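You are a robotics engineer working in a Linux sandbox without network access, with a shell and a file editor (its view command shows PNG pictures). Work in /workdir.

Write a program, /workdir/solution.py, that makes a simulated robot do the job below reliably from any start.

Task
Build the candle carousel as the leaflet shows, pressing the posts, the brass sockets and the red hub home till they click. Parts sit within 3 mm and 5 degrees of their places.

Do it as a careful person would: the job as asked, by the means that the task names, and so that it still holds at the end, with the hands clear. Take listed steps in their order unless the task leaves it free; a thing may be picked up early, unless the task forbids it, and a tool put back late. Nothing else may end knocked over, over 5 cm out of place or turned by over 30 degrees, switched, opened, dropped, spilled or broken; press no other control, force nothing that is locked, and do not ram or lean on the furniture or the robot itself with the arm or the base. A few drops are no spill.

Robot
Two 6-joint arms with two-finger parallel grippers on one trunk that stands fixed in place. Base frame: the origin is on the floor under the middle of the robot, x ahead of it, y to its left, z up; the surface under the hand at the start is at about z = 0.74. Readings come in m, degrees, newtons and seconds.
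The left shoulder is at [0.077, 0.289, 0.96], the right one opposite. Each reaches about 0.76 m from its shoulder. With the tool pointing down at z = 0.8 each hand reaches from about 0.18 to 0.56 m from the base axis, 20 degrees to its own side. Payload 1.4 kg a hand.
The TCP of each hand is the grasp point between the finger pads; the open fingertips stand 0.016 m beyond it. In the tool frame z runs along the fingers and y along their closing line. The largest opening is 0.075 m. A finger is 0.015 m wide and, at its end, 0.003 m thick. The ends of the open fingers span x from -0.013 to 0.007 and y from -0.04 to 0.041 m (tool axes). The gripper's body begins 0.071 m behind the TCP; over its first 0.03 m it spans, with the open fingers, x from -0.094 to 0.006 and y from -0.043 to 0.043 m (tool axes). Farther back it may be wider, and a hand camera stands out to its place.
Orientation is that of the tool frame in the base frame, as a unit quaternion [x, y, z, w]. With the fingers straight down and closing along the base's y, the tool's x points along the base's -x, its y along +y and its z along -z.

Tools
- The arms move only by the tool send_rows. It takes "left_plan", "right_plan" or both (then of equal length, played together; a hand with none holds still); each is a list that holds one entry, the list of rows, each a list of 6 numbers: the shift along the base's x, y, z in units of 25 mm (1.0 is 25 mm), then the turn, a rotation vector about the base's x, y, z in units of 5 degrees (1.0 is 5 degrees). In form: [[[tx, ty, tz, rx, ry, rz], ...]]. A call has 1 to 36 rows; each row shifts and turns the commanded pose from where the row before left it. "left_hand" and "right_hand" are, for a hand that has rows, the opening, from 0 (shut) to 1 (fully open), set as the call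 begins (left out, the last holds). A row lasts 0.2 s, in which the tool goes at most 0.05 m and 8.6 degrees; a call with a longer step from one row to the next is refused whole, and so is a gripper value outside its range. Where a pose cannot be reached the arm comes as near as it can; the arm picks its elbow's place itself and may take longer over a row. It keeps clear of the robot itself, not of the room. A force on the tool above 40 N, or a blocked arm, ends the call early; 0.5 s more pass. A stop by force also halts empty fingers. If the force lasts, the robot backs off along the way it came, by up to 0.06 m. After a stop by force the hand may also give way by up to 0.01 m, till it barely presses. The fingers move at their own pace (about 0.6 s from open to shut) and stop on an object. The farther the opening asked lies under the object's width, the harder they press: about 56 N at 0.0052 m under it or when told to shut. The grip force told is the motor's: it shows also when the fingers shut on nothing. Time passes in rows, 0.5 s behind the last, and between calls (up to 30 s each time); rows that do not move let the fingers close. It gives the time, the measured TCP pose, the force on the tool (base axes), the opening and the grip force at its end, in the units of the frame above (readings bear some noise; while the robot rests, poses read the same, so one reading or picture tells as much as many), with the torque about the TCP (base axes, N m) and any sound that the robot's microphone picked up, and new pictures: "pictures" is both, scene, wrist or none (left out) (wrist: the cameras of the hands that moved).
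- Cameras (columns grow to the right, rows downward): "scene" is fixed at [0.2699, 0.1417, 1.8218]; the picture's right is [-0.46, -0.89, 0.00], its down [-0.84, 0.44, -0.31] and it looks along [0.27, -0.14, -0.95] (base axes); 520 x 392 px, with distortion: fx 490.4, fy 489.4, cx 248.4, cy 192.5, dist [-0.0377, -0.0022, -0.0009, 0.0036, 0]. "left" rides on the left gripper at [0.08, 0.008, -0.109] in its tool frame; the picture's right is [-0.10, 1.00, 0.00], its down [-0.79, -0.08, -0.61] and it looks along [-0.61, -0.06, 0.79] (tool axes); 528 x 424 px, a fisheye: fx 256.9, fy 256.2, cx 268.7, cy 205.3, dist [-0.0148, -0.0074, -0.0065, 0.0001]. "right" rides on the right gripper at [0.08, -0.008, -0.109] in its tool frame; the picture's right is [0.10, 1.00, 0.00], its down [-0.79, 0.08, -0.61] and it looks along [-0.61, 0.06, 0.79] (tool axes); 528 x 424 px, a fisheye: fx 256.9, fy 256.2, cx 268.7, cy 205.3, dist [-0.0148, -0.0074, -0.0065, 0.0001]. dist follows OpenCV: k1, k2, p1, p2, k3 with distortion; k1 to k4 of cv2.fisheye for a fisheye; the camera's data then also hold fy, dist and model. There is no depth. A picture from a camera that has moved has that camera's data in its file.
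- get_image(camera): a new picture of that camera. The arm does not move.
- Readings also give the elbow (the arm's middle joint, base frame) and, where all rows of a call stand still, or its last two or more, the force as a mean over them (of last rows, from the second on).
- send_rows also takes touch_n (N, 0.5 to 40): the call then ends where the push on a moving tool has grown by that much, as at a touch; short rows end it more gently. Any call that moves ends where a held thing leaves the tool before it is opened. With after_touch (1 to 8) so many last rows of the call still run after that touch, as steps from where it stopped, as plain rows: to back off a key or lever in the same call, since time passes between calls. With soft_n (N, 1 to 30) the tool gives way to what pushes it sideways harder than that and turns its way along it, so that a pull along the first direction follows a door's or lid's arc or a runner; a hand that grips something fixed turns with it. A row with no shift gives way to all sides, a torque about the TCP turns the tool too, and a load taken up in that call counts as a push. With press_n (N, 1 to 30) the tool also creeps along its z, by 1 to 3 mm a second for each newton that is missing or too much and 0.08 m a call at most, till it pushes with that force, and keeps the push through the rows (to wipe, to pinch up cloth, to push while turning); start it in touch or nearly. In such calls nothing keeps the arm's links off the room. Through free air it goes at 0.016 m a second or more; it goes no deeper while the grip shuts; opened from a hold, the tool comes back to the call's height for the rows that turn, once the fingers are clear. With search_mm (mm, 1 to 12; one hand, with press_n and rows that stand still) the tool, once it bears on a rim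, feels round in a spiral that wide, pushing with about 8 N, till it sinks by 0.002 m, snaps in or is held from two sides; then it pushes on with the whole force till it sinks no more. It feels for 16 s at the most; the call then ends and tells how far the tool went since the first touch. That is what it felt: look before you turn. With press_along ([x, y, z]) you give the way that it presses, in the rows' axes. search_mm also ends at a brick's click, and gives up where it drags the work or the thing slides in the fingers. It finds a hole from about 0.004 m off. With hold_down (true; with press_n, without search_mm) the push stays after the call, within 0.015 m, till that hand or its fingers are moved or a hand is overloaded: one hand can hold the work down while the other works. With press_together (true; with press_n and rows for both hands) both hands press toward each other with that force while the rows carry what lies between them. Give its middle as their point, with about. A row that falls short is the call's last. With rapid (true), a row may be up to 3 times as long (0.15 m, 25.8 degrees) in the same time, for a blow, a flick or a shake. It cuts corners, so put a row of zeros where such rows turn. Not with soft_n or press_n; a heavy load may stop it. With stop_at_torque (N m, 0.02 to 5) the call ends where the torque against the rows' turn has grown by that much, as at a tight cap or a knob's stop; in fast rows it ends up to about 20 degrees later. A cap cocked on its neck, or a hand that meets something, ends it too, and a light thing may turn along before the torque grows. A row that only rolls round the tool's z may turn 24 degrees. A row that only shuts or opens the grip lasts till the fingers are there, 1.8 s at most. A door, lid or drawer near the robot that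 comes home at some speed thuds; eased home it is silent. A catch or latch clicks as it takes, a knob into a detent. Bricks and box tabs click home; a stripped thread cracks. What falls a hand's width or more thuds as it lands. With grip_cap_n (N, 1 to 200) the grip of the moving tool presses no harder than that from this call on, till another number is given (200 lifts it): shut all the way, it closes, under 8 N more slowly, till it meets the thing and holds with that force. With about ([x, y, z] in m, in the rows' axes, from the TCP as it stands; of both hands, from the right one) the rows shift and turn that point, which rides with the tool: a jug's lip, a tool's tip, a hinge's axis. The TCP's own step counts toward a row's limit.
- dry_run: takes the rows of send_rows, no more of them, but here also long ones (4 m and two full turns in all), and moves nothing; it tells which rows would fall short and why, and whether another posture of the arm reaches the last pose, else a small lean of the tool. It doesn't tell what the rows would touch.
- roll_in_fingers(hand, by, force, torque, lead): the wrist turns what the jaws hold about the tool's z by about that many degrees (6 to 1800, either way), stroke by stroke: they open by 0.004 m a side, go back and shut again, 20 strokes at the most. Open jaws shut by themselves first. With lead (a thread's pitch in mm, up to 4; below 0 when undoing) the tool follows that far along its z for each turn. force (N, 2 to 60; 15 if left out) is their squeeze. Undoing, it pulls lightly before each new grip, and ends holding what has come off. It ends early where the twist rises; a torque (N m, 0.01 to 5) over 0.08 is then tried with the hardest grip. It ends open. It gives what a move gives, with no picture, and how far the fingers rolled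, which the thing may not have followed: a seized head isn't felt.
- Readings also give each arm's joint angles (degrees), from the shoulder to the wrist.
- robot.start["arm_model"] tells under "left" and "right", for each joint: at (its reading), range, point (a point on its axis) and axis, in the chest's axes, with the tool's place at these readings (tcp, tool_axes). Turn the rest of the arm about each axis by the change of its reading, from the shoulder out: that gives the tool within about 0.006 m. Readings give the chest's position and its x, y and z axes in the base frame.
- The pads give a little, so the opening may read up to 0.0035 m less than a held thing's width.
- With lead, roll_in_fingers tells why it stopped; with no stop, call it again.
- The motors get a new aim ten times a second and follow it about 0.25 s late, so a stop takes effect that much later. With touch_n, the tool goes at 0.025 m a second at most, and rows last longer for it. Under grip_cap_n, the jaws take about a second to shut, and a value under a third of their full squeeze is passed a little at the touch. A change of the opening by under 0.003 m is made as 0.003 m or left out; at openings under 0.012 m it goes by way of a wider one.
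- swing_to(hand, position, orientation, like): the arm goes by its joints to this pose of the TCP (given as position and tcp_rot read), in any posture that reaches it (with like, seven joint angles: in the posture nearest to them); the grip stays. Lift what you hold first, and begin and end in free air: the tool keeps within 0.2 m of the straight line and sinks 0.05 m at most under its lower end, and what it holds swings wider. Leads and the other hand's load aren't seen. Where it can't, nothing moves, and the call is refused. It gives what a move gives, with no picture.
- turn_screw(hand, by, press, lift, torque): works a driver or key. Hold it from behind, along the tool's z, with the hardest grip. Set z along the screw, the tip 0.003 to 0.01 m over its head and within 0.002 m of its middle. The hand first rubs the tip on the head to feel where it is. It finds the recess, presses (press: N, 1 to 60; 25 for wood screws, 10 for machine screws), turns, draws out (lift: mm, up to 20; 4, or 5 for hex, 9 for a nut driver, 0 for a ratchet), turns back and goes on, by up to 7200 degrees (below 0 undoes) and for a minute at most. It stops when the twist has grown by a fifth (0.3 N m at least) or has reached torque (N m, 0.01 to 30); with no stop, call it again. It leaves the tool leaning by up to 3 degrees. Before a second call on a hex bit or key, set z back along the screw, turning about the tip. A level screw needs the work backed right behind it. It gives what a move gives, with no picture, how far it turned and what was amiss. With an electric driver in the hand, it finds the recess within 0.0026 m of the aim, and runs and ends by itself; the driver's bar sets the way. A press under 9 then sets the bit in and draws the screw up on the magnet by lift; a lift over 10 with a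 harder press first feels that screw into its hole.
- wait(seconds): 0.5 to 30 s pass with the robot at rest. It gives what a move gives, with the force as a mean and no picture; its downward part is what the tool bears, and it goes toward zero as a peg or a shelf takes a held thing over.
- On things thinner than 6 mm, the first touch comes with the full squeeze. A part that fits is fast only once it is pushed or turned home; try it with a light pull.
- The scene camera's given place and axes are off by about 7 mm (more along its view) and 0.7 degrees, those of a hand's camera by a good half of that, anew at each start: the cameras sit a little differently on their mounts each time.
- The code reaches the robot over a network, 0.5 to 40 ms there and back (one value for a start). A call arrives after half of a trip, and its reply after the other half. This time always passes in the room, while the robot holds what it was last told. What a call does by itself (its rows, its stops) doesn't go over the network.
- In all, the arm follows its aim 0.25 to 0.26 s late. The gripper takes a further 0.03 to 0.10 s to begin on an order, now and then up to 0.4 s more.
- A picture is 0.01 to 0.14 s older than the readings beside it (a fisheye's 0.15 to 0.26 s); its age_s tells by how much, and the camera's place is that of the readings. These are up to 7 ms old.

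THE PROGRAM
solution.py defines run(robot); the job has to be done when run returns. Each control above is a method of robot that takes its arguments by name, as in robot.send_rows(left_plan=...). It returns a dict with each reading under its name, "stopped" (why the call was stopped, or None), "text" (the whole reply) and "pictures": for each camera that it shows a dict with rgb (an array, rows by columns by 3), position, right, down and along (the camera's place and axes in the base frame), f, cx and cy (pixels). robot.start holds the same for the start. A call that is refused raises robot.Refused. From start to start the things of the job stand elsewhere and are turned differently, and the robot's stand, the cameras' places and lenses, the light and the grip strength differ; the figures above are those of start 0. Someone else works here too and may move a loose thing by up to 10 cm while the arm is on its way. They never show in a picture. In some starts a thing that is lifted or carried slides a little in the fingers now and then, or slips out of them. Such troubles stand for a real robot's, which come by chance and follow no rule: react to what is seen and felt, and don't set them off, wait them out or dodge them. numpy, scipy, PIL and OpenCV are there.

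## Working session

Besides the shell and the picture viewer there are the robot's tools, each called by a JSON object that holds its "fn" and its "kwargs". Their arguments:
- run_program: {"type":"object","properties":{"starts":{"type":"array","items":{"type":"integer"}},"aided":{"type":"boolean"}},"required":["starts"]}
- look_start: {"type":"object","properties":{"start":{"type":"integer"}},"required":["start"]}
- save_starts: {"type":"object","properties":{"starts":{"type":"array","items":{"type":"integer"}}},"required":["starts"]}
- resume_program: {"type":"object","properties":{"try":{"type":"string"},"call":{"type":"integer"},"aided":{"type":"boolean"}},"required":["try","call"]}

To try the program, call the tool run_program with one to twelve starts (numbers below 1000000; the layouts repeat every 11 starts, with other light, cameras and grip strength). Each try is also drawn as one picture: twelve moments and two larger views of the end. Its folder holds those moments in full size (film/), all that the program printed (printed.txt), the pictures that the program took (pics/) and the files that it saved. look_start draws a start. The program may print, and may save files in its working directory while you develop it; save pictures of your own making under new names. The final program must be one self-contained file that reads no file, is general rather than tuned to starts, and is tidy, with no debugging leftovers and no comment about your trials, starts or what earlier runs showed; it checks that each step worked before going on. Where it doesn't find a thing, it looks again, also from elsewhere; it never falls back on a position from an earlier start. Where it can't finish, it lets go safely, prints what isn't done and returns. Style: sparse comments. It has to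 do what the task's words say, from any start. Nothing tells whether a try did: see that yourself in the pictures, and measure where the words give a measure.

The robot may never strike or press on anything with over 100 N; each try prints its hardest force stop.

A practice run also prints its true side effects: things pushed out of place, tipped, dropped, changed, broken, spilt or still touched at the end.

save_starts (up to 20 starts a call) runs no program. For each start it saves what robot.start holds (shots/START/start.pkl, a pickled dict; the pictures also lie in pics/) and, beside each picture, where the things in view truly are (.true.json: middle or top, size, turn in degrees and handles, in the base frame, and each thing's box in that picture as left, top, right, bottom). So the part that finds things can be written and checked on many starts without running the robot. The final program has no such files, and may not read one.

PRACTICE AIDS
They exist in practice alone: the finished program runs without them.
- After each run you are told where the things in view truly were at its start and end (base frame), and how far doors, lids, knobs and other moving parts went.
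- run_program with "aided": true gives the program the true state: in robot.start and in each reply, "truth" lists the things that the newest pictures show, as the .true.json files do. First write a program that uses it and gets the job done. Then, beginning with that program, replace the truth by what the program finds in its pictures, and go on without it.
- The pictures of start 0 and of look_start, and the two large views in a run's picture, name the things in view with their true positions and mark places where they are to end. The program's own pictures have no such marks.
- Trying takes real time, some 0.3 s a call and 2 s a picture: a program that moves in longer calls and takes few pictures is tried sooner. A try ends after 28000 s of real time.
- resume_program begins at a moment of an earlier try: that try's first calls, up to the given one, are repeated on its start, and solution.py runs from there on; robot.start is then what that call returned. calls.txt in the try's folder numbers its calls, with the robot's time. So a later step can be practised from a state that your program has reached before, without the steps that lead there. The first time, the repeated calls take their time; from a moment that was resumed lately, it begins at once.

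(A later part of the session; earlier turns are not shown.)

```bash
cd /workdir; cat src/30_world.py src/40_see.py
```

```text
# ---------------------------------------------------------------- what is known

class World:
    """The filter's state: small corrections to nominal poses and joint readings."""

    def __init__(self):
        self.x, self.P = np.zeros(0), np.zeros((0, 0))
        self.bodies, self.focus = [], np.zeros(3)

    def add(self, sd):
        first = len(self.x)
        self.x = np.r_[self.x, np.zeros(len(sd))]
        self.P = np.pad(self.P, (0, len(sd)))
        k = np.arange(first, len(self.x))
        self.P[k, k] = np.square(sd)
        return k

    def save(self):
        return self.x.copy(), self.P.copy(), [(b, b.parent, b.nominal, b.known) for b in self.bodies]

    def restore(self, saved):
        self.x, self.P = saved[0].copy(), saved[1].copy()
        for body, body.parent, body.nominal, body.known in saved[2]:
            pass


class Body:
    """A rigid thing, posed relative to its parent."""

    def __init__(self, world, kind, solids=(), parent=None, nominal=np.eye(4), sd=None):
        self.world, self.kind, self.solids, self.parent, self.nominal = world, kind, solids, parent, nominal
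        self.k = None if sd is None else world.add(sd)
        self.known = True
        world.bodies.append(self)

    def local(self):
        if self.k is None:
            return self.nominal
        x = self.world.x[self.k]
        return self.nominal @ pose(x[:3], x[3:])

    def pose(self):
        return self.local() if self.parent is None else self.parent.pose() @ self.local()

    def jacobian(self):
        """The twist, about the base origin, for a change of the state."""
        J = np.zeros((6, len(self.world.x))) if self.parent is None else self.parent.jacobian()
        if self.k is not None:
            J[:, self.k] += adjoint(self.pose())
        return J

    def put(self, parent, nominal, sd, about=np.eye(4)):
        """Starts afresh at this pose; `sd` is given in the body's frame `about`."""
        self.parent, self.nominal, self.known = parent, nominal, True
        self.world.x[self.k] = 0
        self.world.P[self.k] = self.world.P[:, self.k] = 0
        self.loosen(sd, about)

    def loosen(self, sd, about=np.eye(4)):
        A = adjoint(about) * sd
        self.world.P[np.ix_(self.k, self.k)] += A @ A.T

    def rides_on(self, other):
        return self is other or self.parent is not None and self.parent.rides_on(other)

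    def group(self):
        return [b for b in self.world.bodies if b.rides_on(self) and b.solids]

    def present(self):
        return self.known and (self.parent is None or self.parent.present())


class Chain:
    """An arm's kinematics; every method also takes a stack of postures."""
    JOINTS = [0, 1, 3, 4, 5, 6]

    def __init__(self, model, chest):
        self.at = np.array(model['at'])[self.JOINTS] * DEG
        self.low, self.high = np.array(model['range'])[self.JOINTS].T * DEG
        self.points = np.array(model['point'])[self.JOINTS] + chest
        self.axes = unit(np.array(model['axis'])[self.JOINTS])
        self.tool = pose(np.array(model['tcp']) + chest, Rotation.from_matrix(np.transpose(model['tool_axes'])).as_rotvec())
        self.twists = np.zeros((6, 4, 4))
        self.twists[:, :3, :3] = np.cross(np.eye(3), self.axes[:, None])
        self.twists[:, :3, 3] = np.cross(self.points, self.axes)

    def forward(self, q):
        """The tool's pose, and a point on and the direction of each joint's axis."""
        angle = (q - self.at)[..., None, None]
        T = np.eye(4) + np.sin(angle) * self.twists + (1 - np.cos(angle)) * (self.twists @ self.twists)
        for j in range(1, 6):
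            T[..., j, :, :] = T[..., j - 1, :, :] @ T[..., j, :, :]
        R = T[..., :3, :3]
        points = (R @ self.points[..., None])[..., 0] + T[..., :3, 3]
        return T[..., 5, :, :] @ self.tool, points, (R @ self.axes[..., None])[..., 0]

    def jacobian(self, q, point=None):
        T, points, axes = self.forward(q)
        point = T[..., None, :3, 3] if point is None else point
        return np.swapaxes(np.concatenate([np.cross(axes, point - points), axes], -1), -1, -2)

    def solve(self, target, q, rounds=25):
        q = np.array(np.broadcast_to(q, target.shape[:-2] + (6,)))
        for _ in range(rounds):
            T, J = self.forward(q)[0], self.jacobian(q)
            error = np.concatenate([target[..., :3, 3] - T[..., :3, 3], turn_between(T, target)], -1)
            if np.abs(error).max() < 1e-6:
                break
            Jt = np.swapaxes(J, -1, -2)
            step = np.linalg.solve(Jt @ J + 1e-5 * np.eye(6), Jt @ error[..., None])[..., 0]
            q = np.clip(q + step / np.maximum(np.abs(step).max(-1, keepdims=True) / 0.4, 1), self.low, self.high)
        return q, np.abs(error).max(-1) < 1e-4

    def weight(self, q):
        """A rough gravity torque at each joint."""
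        T, points, axes = self.forward(q)
        hand = T[..., :3, 3] + T[..., :3, :3] @ [-0.04, 0, -0.1]
        middles = np.concatenate([(points[..., 1:5, :] + points[..., 2:, :]) / 2, hand[..., None, :]], -2)
        carried = np.triu(np.ones((6, 6)))[:, 1:] * [1.4, 1.0, 0.45, 0.35, 0.8]
        moment = carried @ middles - carried.sum(1)[:, None] * points
        return (axes * np.cross(moment, -9.81 * UP)).sum(-1)


class Hand(Body):
    """Where an arm's hand truly is: the joint readings plus offsets, sag and backlash."""
    SAG = np.array([0, 0.05, 0.05, 0.25, 0.5, 0]) * DEG
    LASH = np.array([0.1, 0, 0, 0.02, 0.06, 0.05]) * DEG
    SCATTER = np.array([0.14, 0.07, 0.06, 0.09, 0.13, 0.12]) * DEG
    MEMORY = np.array([0.3, 3, 3, 3, 1.5, 1.5]) * DEG

    def __init__(self, world, side, start):
        self.side = side
        self.chain = Chain(start['arm_model'][side], np.array(start['chest position']))
        self.offsets = world.add(np.array([1.2, 0.8, 0.8, 2, 2, 2]) * DEG)
        self.sags = world.add(np.array([0, 0.04, 0.05, 0.15, 0.3, 0.2]) * DEG)
        self.scatter = world.add(self.SCATTER)
        self.q, self.play = self.joints(start), np.zeros(6)
        self.cached = None, None
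        mount = inverse(self.chain.forward(self.q)[0]) @ camera_pose(start['pictures'][side])
        super().__init__(world, 'hand', hand_solids(mount[:3, 3]))
        self.camera = Body(world, 'camera', (), self, mount, spread(3, 3, 0.4, 0.4))
        self.fingers = [Body(world, 'finger', finger_solids(s), self) for s in (-1, 1)]
        self.read(start)

    def joints(self, reply):
        """The joint readings, refined by the finer reading of the tool's position."""
        q = np.array(reply[self.side + '_joint angles'])[Chain.JOINTS] * DEG
        J = self.chain.jacobian(q)[:3]
        error = np.array(reply[self.side + '_position']) - self.chain.forward(q)[0][:3, 3]
        return q + J.T @ np.linalg.solve(J @ J.T + 0.004 * np.eye(3), error)

    def read(self, reply):
        q = self.joints(reply)
        change = q - self.q
        self.q, self.play = q, np.clip(self.play + change, -self.LASH, self.LASH)
        keep = np.exp(-(np.abs(change) + 0.05 * np.abs(change).max()) / self.MEMORY)
        world, k = self.world, self.scatter
        world.x[k] *= keep
        world.P[k] *= keep[:, None]
        world.P[:, k] *= keep
        world.P[k, k] += (1 - keep ** 2) * self.SCATTER ** 2
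        self.width = reply[self.side + '_width']
        for finger, s in zip(self.fingers, (-1, 1)):
            finger.nominal = pose((0, s * self.width / 2, 0))

    def error(self, q):
        """True minus read joint angles in posture q, apart from backlash and scatter."""
        x = self.world.x
        return x[self.offsets] + (self.SAG + x[self.sags]) * self.chain.weight(q)

    def true_joints(self):
        return self.q + self.error(self.q) + self.world.x[self.scatter] - self.play

    def local(self):
        key = self.q.tobytes() + self.world.x[self.offsets[0]:self.scatter[-1] + 1].tobytes()
        if key != self.cached[0]:
            q = self.true_joints()
            self.cached = key, (self.chain.forward(q)[0], self.chain.jacobian(q, np.zeros(3)), self.chain.weight(self.q))
        return self.cached[1][0]

    def jacobian(self):
        self.local()
        _, twists, weight = self.cached[1]
        J = np.zeros((6, len(self.world.x)))
        J[:, self.offsets] = J[:, self.scatter] = twists
        J[:, self.sags] = twists * weight
        return J

    def links(self, q):
        """Balls around the arm from the wrist up to the shoulder."""
        p = self.chain.forward(q)[1]
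        balls = [(p[..., 4, :], 0.038), ((p[..., 4, :] + p[..., 3, :]) / 2, 0.04)]
        balls += [(p[..., j, :] + (p[..., j - 1, :] - p[..., j, :]) * t, 0.05) for j in (3, 2) for t in np.arange(5) / 5]
        return np.stack([b for b, _ in balls], -2), np.array([r for _, r in balls])


def camera_pose(picture):
    axes = np.c_[picture['right'], picture['down'], picture['along']]
    return pose(picture['position'], Rotation.from_matrix(axes).as_rotvec())


# ---------------------------------------------------------------- seeing

def lookup(image, uv):
    flat = np.ascontiguousarray(uv.reshape(-1, uv.shape[-2], 2), np.float32)
    found = cv2.remap(image, flat, None, cv2.INTER_LINEAR, borderMode=cv2.BORDER_REPLICATE)
    return found.reshape(uv.shape[:-1] + image.shape[2:])


class Shot:
    """A picture, its colour maps, and the matching of known shapes against it."""

    def __init__(self, camera, picture):
        self.camera, self.world, self.lens = camera, camera.world, picture
        self.height, self.width = picture['rgb'].shape[:2]
        rgb = cv2.GaussianBlur(picture['rgb'].astype(np.float32), (0, 0), 0.6)
        if not hasattr(camera, 'balance'):
            camera.balance = self.white_balance(rgb)
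        rgb *= camera.balance
        logs = np.log(rgb + 15)
        grey = rgb.mean(2)
        bleached = 1 + 1.5 * ramp(grey, 170, 235)
        a, b = (logs[..., 0] - logs[..., 1]) * bleached, (logs[..., 1] - logs[..., 2]) * bleached
        closed = cv2.morphologyEx(rgb[..., 0], cv2.MORPH_CLOSE, np.ones((25, 25), np.uint8))
        self.maps = {
            'wood': ramp(a + b, 0.06, 0.25) * ramp(b - 0.45 * a, -0.06, 0.03) * ramp(a, -0.08, -0.01) * ramp(grey, 15, 40),
            'brass': ramp(a + b, 0.35, 0.8) * ramp(b - 0.6 * a, -0.05, 0.1),
            'red': ramp(a - 1.6 * np.maximum(b, 0), 0.04, 0.22),
            'green': ramp(-a, 0.1, 0.25) * ramp(b, -0.05, 0.05),
            'white': ramp(rgb.min(2), 90, 150) * ramp(np.abs(a + b) / bleached, 0.35, 0.2),
            'hole': ramp(1 - rgb[..., 0] / (closed + 1), 0.12, 0.5),
        }
        for name in ('wood', 'brass'):
            self.maps[name] = np.maximum(self.maps[name], 0.7 * ramp(picture['rgb'].min(2).astype(np.float32), 215, 240))
        self.maps['rim'] = self.maps['wood']
        self.dark = ramp(rgb.max(2), 45, 20)
        self.tones = np.dstack([grey, 1.2 * (rgb[..., 0] - rgb[..., 1]), 1.2 * (rgb[..., 1] - rgb[..., 2])])

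    def white_balance(self, rgb):
        """Gains that give the bare table top its usual bluish grey."""
        x, y = np.meshgrid(np.linspace(0.25, 0.6, 40), np.linspace(-0.5, 0.35, 80))
        uv, seen = self.project(np.c_[x.ravel(), y.ravel(), np.full(x.size, TABLE)])
        colours = lookup(rgb, uv)[seen]
        colours = colours[(np.ptp(colours, axis=1) < 0.4 * colours.max(1)) & (abs(colours.mean(1) - 100) < 45)]
        if len(colours) < 100:
            return np.ones(3, np.float32)
        gains = np.array([0.93, 1, 1.08]) / np.median(colours / colours[:, 1:2], axis=0)
        return np.clip(gains ** 0.8, 0.85, 1.18).astype(np.float32)

    def project(self, points, T=None):
        """Pixels of base-frame points, and which of them fall within the picture."""
        return project(self.lens, apply(inverse(self.camera.pose() if T is None else T), points))

    def outline(self, bodies, spacing=3.0):
        """Samples along the visible outlines: where each lies and how it moves with the state."""
        T = self.camera.pose()
        eye, rows = T[:3, 3], []
        for index, body in enumerate(bodies):
            B = body.pose()
            local_eye = apply(inverse(B), eye)
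            for solid in body.solids:
                k = solid.outline(local_eye)
                if solid.colour is None or not k.any():
                    continue
                a, b, out = apply(B, solid.a[k]), apply(B, solid.b[k]), (solid.n0[k] + solid.n1[k]) @ B[:3, :3].T
                lengths = norm(unit(a - eye) - unit(b - eye), axis=1) * self.lens['f']
                step = np.clip(lengths.sum() / 120, spacing * (0.6 if solid.colour == 'hole' else 1), 3 * spacing)
                lengths /= np.where(norm((a + b) / 2 - self.world.focus, axis=1) < 0.016, 0.4 * spacing, step)
                ends = np.cumsum(lengths)
                at = np.arange(0.5, ends[-1])
                e = np.searchsorted(ends, at)
                points = b[e] + (a[e] - b[e]) * ((ends[e] - at) / lengths[e])[:, None]
                across = unit(np.cross(b[e] - a[e], points - eye))
                across *= np.sign((across * out[e]).sum(1))[:, None]
                rows.append((points, across, unit(b[e] - a[e]), np.full(len(at), index), np.full(len(at), solid.colour)))
        if not rows:
            return None
        points, across, along, owner, colour = (np.concatenate(r) for r in zip(*rows))
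        uv, seen = self.project(points, T)
        hidden, behind = trace(self.world, self.camera, eye, points + across * 0.7 * MM)
        k = seen & ~hidden
        if k.sum() < 6:
            return None
        points, across, along, owner, colour, uv = points[k], across[k], along[k], owner[k], colour[k], uv[k]
        rate = np.stack([self.project(points + d, T)[0] - uv for d in np.eye(3) * 1e-5], -1) / 1e-5
        tangent = unit((rate @ along[..., None])[..., 0])
        normal = tangent[:, ::-1] * [1, -1]
        normal *= np.sign((normal * (rate @ across[..., None])[..., 0]).sum(1))[:, None]
        per_twist = np.concatenate([rate, np.cross(points[:, None], rate)], -1)
        camera = self.camera.jacobian()
        J = np.zeros((len(uv), 2, len(self.world.x)))
        for index, body in enumerate(bodies):
            J[owner == index] = per_twist[owner == index] @ (body.jacobian() - camera)
        return dict(points=points, uv=uv, normal=normal, J=J, owner=owner, colour=colour, plain=behind[k] == colour)

    def colour_at(self, colour, uv):
        """For each sample (the last axis but one of uv), how well its own colour shows there."""
        found = np.zeros(uv.shape[:-1], np.float32)
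        for name in np.unique(colour):
            found[..., colour == name] = lookup(self.maps[name], uv[..., colour == name, :])
        return found

    def search(self, o, L):
        """Tries many states that the filter deems possible; gives the one whose outlines fit the colours best."""
        k = np.flatnonzero(~o['plain'])
        k = k[::len(k) // 250 + 1]
        if len(k) < 6:
            return np.zeros(L.shape[1])
        moves = (o['J'][k] @ L).reshape(2 * len(k), -1)
        squares, V = np.linalg.eigh(moves.T @ moves / len(k))
        n = min(int((squares > 0.6).sum()), 9)
        if n == 0:
            return np.zeros(L.shape[1])
        V, reach = V[:, -n:].T, np.sqrt(squares[-1])
        moves = V @ moves.T
        uv, normal, colour = o['uv'][k], o['normal'][k], o['colour'][k]
        mean, shape = np.zeros(n), np.eye(n) * 1.4
        for count, gap in ((1500, 0.5), (500, 0.3), (400, 0.15), (300, 0.1), (300, 0.0)):
            y = mean + RANDOM.standard_normal((count, n)) @ shape.T * RANDOM.uniform(0.3, 1.2, (count, 1))
            at = uv + (y @ moves).reshape(count, -1, 2)
            gap = np.clip(gap * reach, 1.2, 6)
            inside = self.colour_at(colour, at - normal * min(gap, 2.5))
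            outside = self.colour_at(colour, at + normal * gap)
            score = (inside * (1.2 - outside)).mean(1) * 40 - 0.5 * (y ** 2).sum(1)
            best = y[np.argsort(-score)[:20]]
            mean = best[:5].mean(0)
            shape = np.linalg.cholesky((best - mean).T @ (best - mean) / 12 + 0.1 * shape @ shape.T)
        return best[0] @ V

    def edges(self, o):
        """Candidate edges along each sample's normal: their offsets in pixels and their merits."""
        s = np.arange(-8, 8.1, 0.5)
        line = o['uv'] + o['normal'] * s[:, None, None]
        tangent = o['normal'][:, ::-1] * [0.7, -0.7]
        tones = (lookup(self.tones, line + tangent) + lookup(self.tones, line - tangent)) / 2
        own = self.colour_at(o['colour'], line)
        step = norm(tones[2:] - tones[:-2], axis=2)
        low, middle, high = step[3:-5], step[4:-4], step[5:-3]
        offsets = s[5:-5, None] + 0.25 * (high - low) / np.maximum(2 * middle - low - high, 1e-6)
        inside, outside = np.maximum(own[1:-9], own[2:-8]), np.minimum(own[9:-1], own[10:])
        inside = np.maximum(inside, 0.5 * lookup(self.dark, line[1:-9]))
        strength = ramp(middle / (tones[5:-5, :, 0] + 40), 0.015, 0.12)
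        merit = strength * (0.1 + 0.9 * inside) * np.where(o['plain'], 0.4, 1 - 0.75 * outside)
        darker = tones[3:-7, :, 0] < tones[7:-3, :, 0]
        merit *= (middle >= low) & (middle > high) & (darker | (o['colour'] != 'hole'))
        return np.where(merit > 0, offsets, 0), merit

    def match(self, bodies):
        """Fits the bodies' outlines and updates the filter. Gives (share found, samples) for each body."""
        world = self.world
        prior = world.x.copy()
        values, vectors = np.linalg.eigh(world.P)
        L = vectors[:, values > 1e-14] * np.sqrt(values[values > 1e-14])
        o = self.outline(bodies)
        if o is None:
            return [(0.0, 0)] * len(bodies)
        y = self.search(o, L)
        for widths in ((2.0, 1.5, 1.2), (1.2, 0.9, 0.8, 0.8)):
            world.x = prior + L @ y
            o = self.outline(bodies)
            if o is None:
                world.x = prior
                return [(0.0, 0)] * len(bodies)
            offsets, merit = self.edges(o)
            H = (o['normal'][:, None] @ o['J'])[:, 0] @ L
            # Blur and shading swell and shift each outline by a fraction of a pixel.
            swell = 0.4 * (o['colour'][:, None] == np.unique(o['colour']))
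            owners = o['owner'][:, None] == np.arange(len(bodies))
            H = np.hstack([H, swell, 0.2 * owners * o['normal'][:, :1], 0.2 * owners * o['normal'][:, 1:]])
            z = start = np.r_[y, np.zeros(H.shape[1] - len(y))]
            for width in widths:
                near = merit * np.exp(-0.5 * ((offsets - H @ (z - start)) / width) ** 2)
                weight = near.sum(0) / (near.sum(0) + 0.08)
                seen = (near * offsets).sum(0) / (near.sum(0) + 1e-12)
                A = np.eye(len(z)) + H.T @ (H * weight[:, None])
                z = np.linalg.solve(A, H.T @ (weight * (seen + H @ start)))
            y = z[:L.shape[1]]
        world.x = prior + L @ y
        world.P = L @ np.linalg.inv(A)[:len(y), :len(y)] @ L.T
        self.surprise = norm(y)
        inner = o['uv'] - o['normal'] * np.array([1.5, 3])[:, None, None]
        good = weight * (0.3 + 0.7 * ramp(self.colour_at(o['colour'], inner).max(0), 0.1, 0.5))
        shaded = lookup(self.dark, inner).min(0) * (o['colour'] != 'hole')
        counts = (np.where(o['plain'], 0.3, 1) * (1 - 0.9 * shaded))[:, None] * owners
        self.last = o, weight, seen, H @ (z - start)
        return list(zip(good @ counts / (counts.sum(0) + 1e-9), counts.sum(0)))

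    def candidates(self, body, resting, region, yaws):
        """Likely poses of a body that rests on a level face, by the footprints of its colours."""
        cell, half = 3 * MM, 60
        x, y = np.meshgrid(np.arange(region[0] - 0.16, region[1] + 0.16, cell),
                           np.arange(region[2] - 0.16, region[3] + 0.16, cell))
        layers = {}
        for part in body.group():
            T = resting @ inverse(body.pose()) @ part.pose()
            for solid in part.solids:
                if solid.colour not in (None, 'hole', 'rim'):
                    corners = apply(T, np.vstack([solid.a, solid.b]))
                    hull = cv2.convexHull((corners[:, :2] / cell * 16).astype(np.int32))
                    footprint, heights = layers.setdefault(solid.colour, (np.zeros((2 * half + 1,) * 2, np.uint8), []))
                    cv2.fillConvexPoly(footprint, hull + 16 * half, 1, shift=4)
                    heights.append((corners[:, 2].mean(), cv2.contourArea(hull) + 1))
        scores, total = np.zeros((len(yaws),) + x.shape, np.float32), 0
        for colour, (footprint, heights) in layers.items():
            points = np.c_[x.ravel(), y.ravel(), np.full(x.size, np.average(*np.array(heights).T[:1], weights=np.array(heights)[:, 1]))]
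            uv, seen = self.project(points)
            seen &= ~trace(self.world, self.camera, self.camera.pose()[:3, 3], points, robot_only=True)[0]
            shown = (lookup(self.maps[colour], uv.reshape(x.shape + (2,))) - 0.4) * seen.reshape(x.shape)
            away = cv2.distanceTransform(1 - footprint, cv2.DIST_L2, 3)
            ring = (away > 2) & (away < 7)
            kernel = (footprint / footprint.sum() - ring / ring.sum()).astype(np.float32)
            share = footprint.sum() ** 0.3
            total += share
            for i, yaw in enumerate(yaws):
                turned = cv2.warpAffine(kernel, cv2.getRotationMatrix2D((half, half), -yaw, 1), kernel.shape)
                scores[i] += share * cv2.filter2D(shown.astype(np.float32), -1, turned, borderType=cv2.BORDER_CONSTANT)
        best = scores.max(0) / total * ((x > region[0]) & (x < region[1]) & (y > region[2]) & (y < region[3]))
        found = []
        for _ in range(3):
            at = np.unravel_index(best.argmax(), best.shape)
            found.append((best[at], pose((x[at], y[at], 0), UP * yaws[scores[:, at[0], at[1]].argmax()] * DEG) @ resting))
            best[np.hypot(x - x[at], y - y[at]) < 0.025] = 0
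        return found

    def best_turn(self, body, period):
        """The turn about a body's axis that best explains its holes and riders; also its score, and that of no turn."""
        spots = np.array([(0, 0, 0), (2, 0, 0), (-2, 0, 0), (0, 2, 0), (0, -2, 0)]) * MM
        to_body, marks, colours = inverse(body.pose()), [], []
        riders = [b for b in body.group() if b.parent is body and b.known]
        for part, solid in [(body, s) for s in body.solids if s.colour == 'hole'] + [(b, b.solids[1]) for b in riders if b.kind in ('tree', 'vane')]:
            middle = apply(to_body @ part.pose(), solid.middle)
            if part is not body or all(norm(b.local()[:2, 3] - middle[:2]) > 5 * MM for b in riders):
                marks += list(middle + spots)
                colours += [solid.colour] * len(spots)
        turns = np.arange(-period // 2, period // 2)
        points = np.concatenate([apply(body.pose() @ place(yaw=t), np.array(marks)) for t in turns])
        uv, seen = self.project(points)
        seen &= ~trace(self.world, self.camera, self.camera.pose()[:3, 3], points, robot_only=True)[0]
        shown = self.colour_at(np.array(colours), uv.reshape(len(turns), -1, 2))
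        scores = np.where(seen.reshape(shown.shape), shown, 0.15).mean(1)
        best = (scores - 0.0004 * np.abs(turns)).argmax()
        return turns[best], scores[best], scores[len(turns) // 2]


def project(lens, points):
    x, y, z = np.moveaxis(points, -1, 0)
    k = lens['dist']
    if lens['model'] == 'fisheye':
        radius = np.hypot(x, y) + 1e-12
        angle = np.arctan2(radius, z)
        t = np.minimum(angle, 1.3) ** 2
        scale = angle * (1 + t * (k[0] + t * (k[1] + t * (k[2] + t * k[3])))) / radius
        u, v, seen = x * scale, y * scale, angle < 1.02
    else:
        x, y = x / np.maximum(z, 0.01), y / np.maximum(z, 0.01)
        t = np.minimum(x * x + y * y, 1)
        scale = 1 + t * (k[0] + t * (k[1] + t * k[4]))
        u, v = x * scale + 2 * k[2] * x * y + k[3] * (t + 2 * x * x), y * scale + k[2] * (t + 2 * y * y) + 2 * k[3] * x * y
        seen = z > 0
    u, v = u * lens['f'] + lens['cx'], v * lens['fy'] + lens['cy']
    height, width = lens['rgb'].shape[:2]
    return np.stack([u, v], -1), seen & (u > 4) & (v > 4) & (u < width - 5) & (v < height - 5)


def trace(world, camera, eye, points, robot_only=False):
    """Which points are hidden from the eye, and the colour that lies behind each."""
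    distances = norm(points - eye, axis=1)
    rays = (points - eye) / distances[:, None]
    first, behind = np.full(len(points), np.inf), np.full(len(points), '', 'U8')
    for body in world.bodies:
        robot = body.kind in ('hand', 'finger')
        if not body.solids or not body.present() or robot_only and not robot:
            continue
        T = body.pose()
        local_eye, local_rays = (eye - T[:3, 3]) @ T[:3, :3], rays @ T[:3, :3]
        for solid in body.solids[:2] if body is camera.parent else body.solids:
            to_middle = solid.middle - local_eye
            k = np.flatnonzero(np.maximum(local_rays @ to_middle, 0) ** 2 > to_middle @ to_middle - (solid.size + 3 * MM) ** 2 - 1e-9)
            if solid.hides and len(k):
                depth = solid.hit(local_eye, local_rays[k], 1.5 * MM if robot else 0)
                nearer = depth < first[k]
                first[k[nearer]], behind[k[nearer]] = depth[nearer], solid.colour or ''
        if body.kind == 'hand' and body is not camera.parent:
            middles, radii = body.links(body.true_joints())
            along = rays @ (middles - eye).T
            inside = (along > 0) & (norm(middles - eye, axis=1) ** 2 - along ** 2 < radii ** 2)
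            first = np.minimum(first, np.where(inside, along, np.inf).min(1))
    return first < distances - 2.5 * MM, behind
```

```bash
cd /workdir; cat src/50_arm.py
```

```text
# ---------------------------------------------------------------- moving

class Trouble(Exception):
    """A step went otherwise than planned."""


class NoWay(Trouble):
    """No free path was found; nothing has moved."""


DOWN = pose(turn=(0, np.pi, 0))
EASY = np.array([0, 30, 80, 40, 90, 0]) * DEG
FULL_WIDTH = 0.075


def tool_turn(yaw, pitch):
    """Fingers down, then leant forward by `pitch` toward the heading `yaw`; both may be arrays."""
    T = np.tile(np.eye(4), np.shape(yaw) + (1, 1))
    T[..., :3, :3] = Rotation.from_euler('ZY', np.stack([yaw, -np.asarray(pitch)], -1)).as_matrix()
    return T @ DOWN


class Arm(Hand):
    """Moves a hand in spite of its joints' friction and softness."""
    STIFFNESS = np.array([80, 80, 80, 10, 10, 10])

    def __init__(self, world, side, robot):
        super().__init__(world, side, robot.start)
        self.robot, self.other, self.reply = robot, None, robot.start
        self.friction = np.array([0.3, 1.6, 1.0, 1.3, 1.0, 0.95]) * DEG
        self.breakaway = np.array([[0, 0.5, 0.1, 0, 0, 0], [0, 0.2, 0.1, 0, 0, 0]]) * DEG
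        self.command, self.doubt = self.q.copy(), np.ones(6)
        self.clicked = False

    def send(self, commands, **options):
        """Plays joint commands as rows, one row to each if it is near enough."""
        rows, T = [], self.chain.forward(self.command)[0]
        commands = np.clip(commands, self.chain.low + 0.5 * DEG, self.chain.high - 0.5 * DEG)
        for goal in self.chain.forward(commands)[0]:
            row = np.r_[(goal[:3, 3] - T[:3, 3]) / 0.025, turn_between(T, goal) / (5 * DEG)]
            n = int(max(norm(row[:3]) / 1.95, norm(row[3:]) / 1.68)) + 1
            rows += [(row / n).tolist()] * n
            T = goal
        for first in range(0, len(rows), 36):
            self.reply = self.robot.send_rows(**{self.side + '_plan': [rows[first:first + 36]]}, **options)
            self.read(self.reply)
            self.other.read(self.reply)
            self.clicked |= any(sound in str(self.reply.get('heard')) for sound in ('snap', 'click'))
            if self.reply['stopped'] or 'out of reach' in self.reply['text']:
                self.command, self.doubt = self.q.copy(), np.ones(6)
                raise Trouble(f"the {self.side} arm stopped: {self.reply['stopped'] or 'out of reach'}")
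        self.command = commands[-1]

    def follow(self, path, free=True):
        """Runs through true postures, a row to each, leading every joint by its friction."""
        path = np.vstack([self.true_joints(), path])
        steps = np.diff(path, axis=0)
        way = np.sign(steps) * (np.abs(steps).sum(0) > 0.15 * DEG)
        readings = path[1:] - self.error(path[1:]) - self.world.x[self.scatter]
        commands = readings + way * (self.friction + self.LASH)
        self.send(np.vstack([commands, commands[-1]]))
        if free:
            # Joints that slid to rest tell where the command really stands, and how great their friction is.
            slid = np.abs(steps[-4:].sum(0)) > 0.8 * DEG
            over = (self.q - (self.command - way[-1] * self.friction)) * slid
            self.command = self.command + over * self.doubt / (self.doubt + 0.08)
            self.friction -= 0.12 * np.clip(over * way[-1], -0.5 * DEG, 0.5 * DEG) * (self.doubt < 0.2)
            self.doubt = np.where(slid, self.doubt * 0.08 / (self.doubt + 0.08), self.doubt) + 0.015

    def swing(self, q, speed=0.2):
        """A straight move in joint space."""
        start = self.true_joints()
        T = self.chain.forward(np.linspace(start, q, 9))[0]
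        length = norm(np.diff(T[:, :3, 3], axis=0), axis=1).sum() + 0.25 * norm(turn_between(T[:-1], T[1:]), axis=1).sum()
        self.follow(start + (q - start) * eased(length / speed)[:, None])

    def line(self, goal, speed=0.06, free=True):
        """A straight move of the tool."""
        T = self.pose()
        shift, turn = goal[:3, 3] - T[:3, 3], turn_between(T, goal)
        self.glide(np.array([shifted(pose(turn=turn * t) @ shifted(T, -T[:3, 3]), T[:3, 3] + shift * t)
                             for t in eased((norm(shift) + 0.15 * norm(turn)) / speed)]), free)

    def glide(self, poses, free=True):
        path, reached = self.chain.solve(poses, self.true_joints())
        if not reached.all():
            raise Trouble(f'the {self.side} arm cannot reach that far')
        self.follow(path, free)

    def nudge(self, change):
        """Moves the joints by fractions of a degree, with a short pulse past their friction."""
        way, before = np.sign(change), self.q
        size = np.abs(change + (way * self.LASH - self.play)) * (way != 0)
        size = np.minimum(size, 0.6 * DEG)
        which = ((way > 0).astype(int), np.arange(6))
        push = self.friction + self.breakaway[which] + np.sqrt(5 * DEG * size)
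        self.send(np.array([before + way * push, before + way * size, before + way * size]))
        lack = np.sqrt(5 * DEG * size) - np.sqrt(5 * DEG * np.maximum((self.q - before) * way, 0))
        self.breakaway[which] = np.clip(self.breakaway[which] + 0.3 * lack * (way != 0), -0.9 * DEG, 1.4 * DEG)

    def miss(self, goal, point):
        """The shift of a point of the tool, and the turn, that remain to the goal."""
        T = self.pose()
        return np.r_[apply(goal, point) - apply(T, point), turn_between(T, goal)]

    def rates(self, point):
        return self.chain.jacobian(self.true_joints(), apply(self.pose(), point))

    def fall(self, point):
        """The shift and turn, for each metre of descent, when the shoulder alone lowers a point of the tool."""
        way = self.rates(point)[:, 1]
        return way / -way[2]

    def settle(self, goal, point, weights, within, falling=False):
        """Nudges a point of the tool onto its goal or, if `falling`, onto the line along which it will fall there."""
        for _ in range(7):
            miss, J = self.miss(goal, point), self.rates(point)
            used = np.arange(6) > (2 if falling else 0)
            if falling:
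                miss, J = miss + self.fall(point) * miss[2], J + np.outer(self.fall(point), J[2])
            miss, J = miss * weights, J * weights[:, None]
            for _ in range(5):
                A = J * used
                change = np.linalg.solve(A.T @ A + 0.03 ** 2 * np.eye(6), A.T @ miss)
                effect = np.where(used, np.abs(change) * norm(J, axis=0), 1)
                if effect.min() > 0.3 * MM:
                    break
                used[effect.argmin()] = False
            if norm(J @ (change * used)) < within:
                return
            self.nudge(0.8 * change * used)

    def give(self, point, force):
        """How far the joint commands must lead for the tool to bear with this force at a point."""
        return force @ self.rates(point)[:3] * (1 / self.STIFFNESS + self.SAG)

    def dip(self, point, depth):
        """Lowers a point by the shoulder alone; the other joints stick, so that it keeps to its line."""
        lead = self.friction[1] + 0.25 * DEG + depth / -self.rates(point)[2, 1] * np.r_[0, eased(depth / 0.012), 1]
        self.send(self.q + np.outer(lead, np.eye(6)[1]))

    def wiggle(self, point, down=4.0, sideways=1.5):
        """Bears down lightly while pushing round in a circle, to work a peg off a rim and into its hole."""
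        lead = self.give(point, -down * UP) + self.friction * np.eye(6)[1]
        rows = [0.5 * lead * np.eye(6)[1], lead * [1, 1, 0.5, 0.3, 0.3, 0.3], lead]
        for angle in np.arange(1, 13) * 55 * DEG:
            push = self.give(point, sideways * np.array([np.cos(angle), np.sin(angle), 0]))
            rows.append(lead + push + np.clip(3 * push, -self.friction, self.friction) * [0, 0, 0, 1, 1, 0])
        self.send(self.q + np.array(rows + [lead, 0.5 * lead, 0.3 * self.friction * np.eye(6)[1]]))

    def push(self, point, force):
        """One stroke: bears straight down at a point of the tool and eases off again. True if something clicked."""
        give = self.give(point, -force * UP)
        rows = int(np.clip(norm(self.rates(point)[:3] @ give) / 0.014, 3, 21))
        share = np.r_[np.linspace(0, 1, rows + 1)[1:], 1, 1, np.linspace(1, 0, rows // 2 + 2)[1:]]
        self.send(self.q + give * share[:, None])
        note('push', force, self.pose()[:3, 3] * 1000, self.clicked)
        return self.clicked

    def set_width(self, width):
        self.send(self.q[None])
        self.send(self.command[None], **{self.side + '_hand': float(np.clip(width / FULL_WIDTH, 0, 1))})

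    def posture(self, targets):
        """Postures for tool poses, and how much room each leaves to the joints' limits."""
        bearing = np.arctan2(*(targets[..., :2, 3] - self.chain.points[0, :2]).T[::-1])
        q, reached = self.chain.solve(targets, EASY - np.eye(6)[0] * np.asarray(bearing)[..., None])
        low = np.maximum(self.chain.low, np.array([-90, -90, 18, -90, 15, -180]) * DEG)
        high = np.minimum(self.chain.high, np.array([90, 180, 152, 90, 165, 180]) * DEG)
        return q, np.where(reached, np.minimum(q - low, high - q).min(-1), -1)

    def clearance(self, q, width=None, ignore=(), cap=0.03, floor=TABLE):
        """The least gap, up to `cap`, between the arm with its load and all else, for a stack of postures."""
        T = self.chain.forward(q)[0]
        width = self.width if width is None else width
        carried = [(self, np.eye(4))] + [(f, pose((0, s * width / 2, 0))) for f, s in zip(self.fingers, (-1, 1))]
        carried += [(b, b.local()) for b in self.world.bodies
                    if b.parent is self and b.kind in KINDS and b.known and b not in ignore]
        things = [(s, b.pose()) for b in self.world.bodies if b.present() and not b.rides_on(self) and b not in ignore
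                  for s in b.solids if s.hides]
        middles, sizes = np.array([apply(B, s.middle) for s, B in things]), np.array([s.size for s, _ in things])
        other_balls, other_radii = self.other.links(self.other.true_joints())
        other_radii = other_radii - (not self.other.known)
        balls, radii = self.links(q)
        gap = np.minimum(cap, (norm(balls[:, :, None] - other_balls, axis=-1) - radii[:, None] - other_radii).min((1, 2)))
        gap = np.minimum(gap, (balls[..., 2] - radii).min(1) - floor)
        near = norm(balls[:, :, None] - middles, axis=-1).min((0, 1)) < sizes + 0.05 + cap
        for solid, B in [t for t, n in zip(things, near) if n]:
            gap = np.minimum(gap, (solid.distance(apply(inverse(B), balls)) - radii).min(1))
        for body, local in carried:
            for solid in body.solids:
                if not solid.hides:
                    continue
                S = T @ local
                middle, points = apply(S, solid.middle[None]), apply(S, solid.balls[:, :3])
                gap = np.minimum(gap, points[..., 2].min(1) - floor + (4 * MM if body.kind == 'finger' else 0))
                gap = np.minimum(gap, (solid.distance(apply(inverse(S), other_balls)) - other_radii).min(1))
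                near = norm(middle - middles, axis=-1) - sizes - solid.size < gap[:, None]
                for j in np.flatnonzero(near.any(0)):
                    k, (other, B) = np.flatnonzero(near[:, j]), things[j]
                    k = k[other.distance(apply(inverse(B), middle[k, 0])) - solid.size < gap[k]]
                    if len(k):
                        there = other.distance(apply(inverse(B), points[k])) - solid.balls[:, 3]
                        back = solid.distance(apply(inverse(S[k]) @ B, other.balls[:, :3])) - other.balls[:, 3]
                        gap[k] = np.minimum(gap[k], np.minimum(there.min(1), back.min(1)))
        return gap

    def room(self, *args, **options):
        """The clearance once the other arm is out of the way."""
        self.other.known = False
        gap = self.clearance(*args, **options)
        self.other.known = True
        return gap

    def crowded(self, q):
        """Whether the other arm is in the way of any of these postures."""
        rest = [b for b in self.world.bodies if not b.rides_on(self) and not b.rides_on(self.other)]
        return self.clearance(q, ignore=rest, floor=0).min() < 0.029

    def waypoints(self, ends, count):
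        """Roomy postures above and behind the two ends of a way."""
        T = self.chain.forward(ends)[0][np.arange(count) % 2]
        back = unit((T[:, :3, 3] - self.chain.points[0]) * [1, 1, 0] + 0.6 * T[:, :3, 2] * [1, 1, 0])
        size = RANDOM.uniform(0.1, 1, (count, 1)) ** 0.5
        shift = RANDOM.uniform(0, 0.26, (count, 1)) * UP - RANDOM.uniform(0, 0.24, (count, 1)) * back
        q = self.chain.solve(shifted(T, size * (shift + RANDOM.normal(0, 0.025, (count, 3)))), ends[np.arange(count) % 2], 8)[0]
        q += (ends.mean(0) - q) * np.clip(RANDOM.normal(0, 0.5, (count, 1)), 0, 1) * [1, 0, 0, 0, 1, 1] * size
        q = np.clip(q, self.chain.low + 4 * DEG, np.minimum(self.chain.high - 4 * DEG, 148 * DEG))
        return q[(self.clearance(q) > 0.027) & (self.chain.forward(q)[0][:, 0, 3] > 0.2)]

    def travel(self, goal):
        """Goes to a posture by the shortest roomy way."""
        nodes = np.array([self.true_joints(), goal])
        tight, ends, lacks = self.clearance(nodes), self.chain.forward(nodes)[0][:, :3, 3], {}

        def lack(i, j):
            if (i, j) not in lacks:
                q = np.linspace(nodes[i], nodes[j], int(np.abs(nodes[j] - nodes[i]).max() / (1.5 * DEG)) + 4)
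                away = norm(self.chain.forward(q)[0][:, None, :3, 3] - ends, axis=-1)
                wanted = np.minimum((tight + 0.15 * away).min(1) - 3 * MM, 0.026)
                lacks[i, j] = ((wanted - self.clearance(q)) / np.maximum(wanted, 2 * MM)).max()
            return lacks[i, j]

        for count, allowed in ((0, 0), (24, 0), (24, 0.15), (30, 0.3), (40, 0.5), (60, 0.7)):
            if count:
                nodes = np.vstack([nodes, self.waypoints(nodes[:2], count)])
            cost = 0.25 + norm((nodes[:, None] - nodes) * [1, 1, 0.8, 0.5, 0.4, 0.2], axis=-1)
            for i, j in [edge for edge, value in lacks.items() if value > allowed]:
                cost[i, j] = cost[j, i] = 0
            for _ in range(60):
                previous, route = dijkstra(cost, indices=0, return_predecessors=True)[1], [1]
                while previous[route[0]] >= 0:
                    route.insert(0, previous[route[0]])
                if route[0] != 0:
                    break
                blocked = next(((i, j) for i, j in zip(route, route[1:]) if lack(*sorted((i, j))) > allowed), None)
                if blocked is None:
                    note('route', len(route), allowed, len(lacks))
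                    for i in route[1:]:
                        self.swing(nodes[i])
                    return
                cost[blocked] = cost[blocked[::-1]] = 0
                for i in set(blocked) - {0, 1}:
                    cost[i] += 0.12 * (cost[i] > 0)
        raise NoWay(f'the {self.side} arm finds no free way')


def eased(seconds):
    t = np.linspace(0, 1, max(int(np.ceil(seconds / 0.2 * 1.25)), 2) + 1)[1:]
    return 0.5 * t + 0.5 * t * t * (3 - 2 * t)
```

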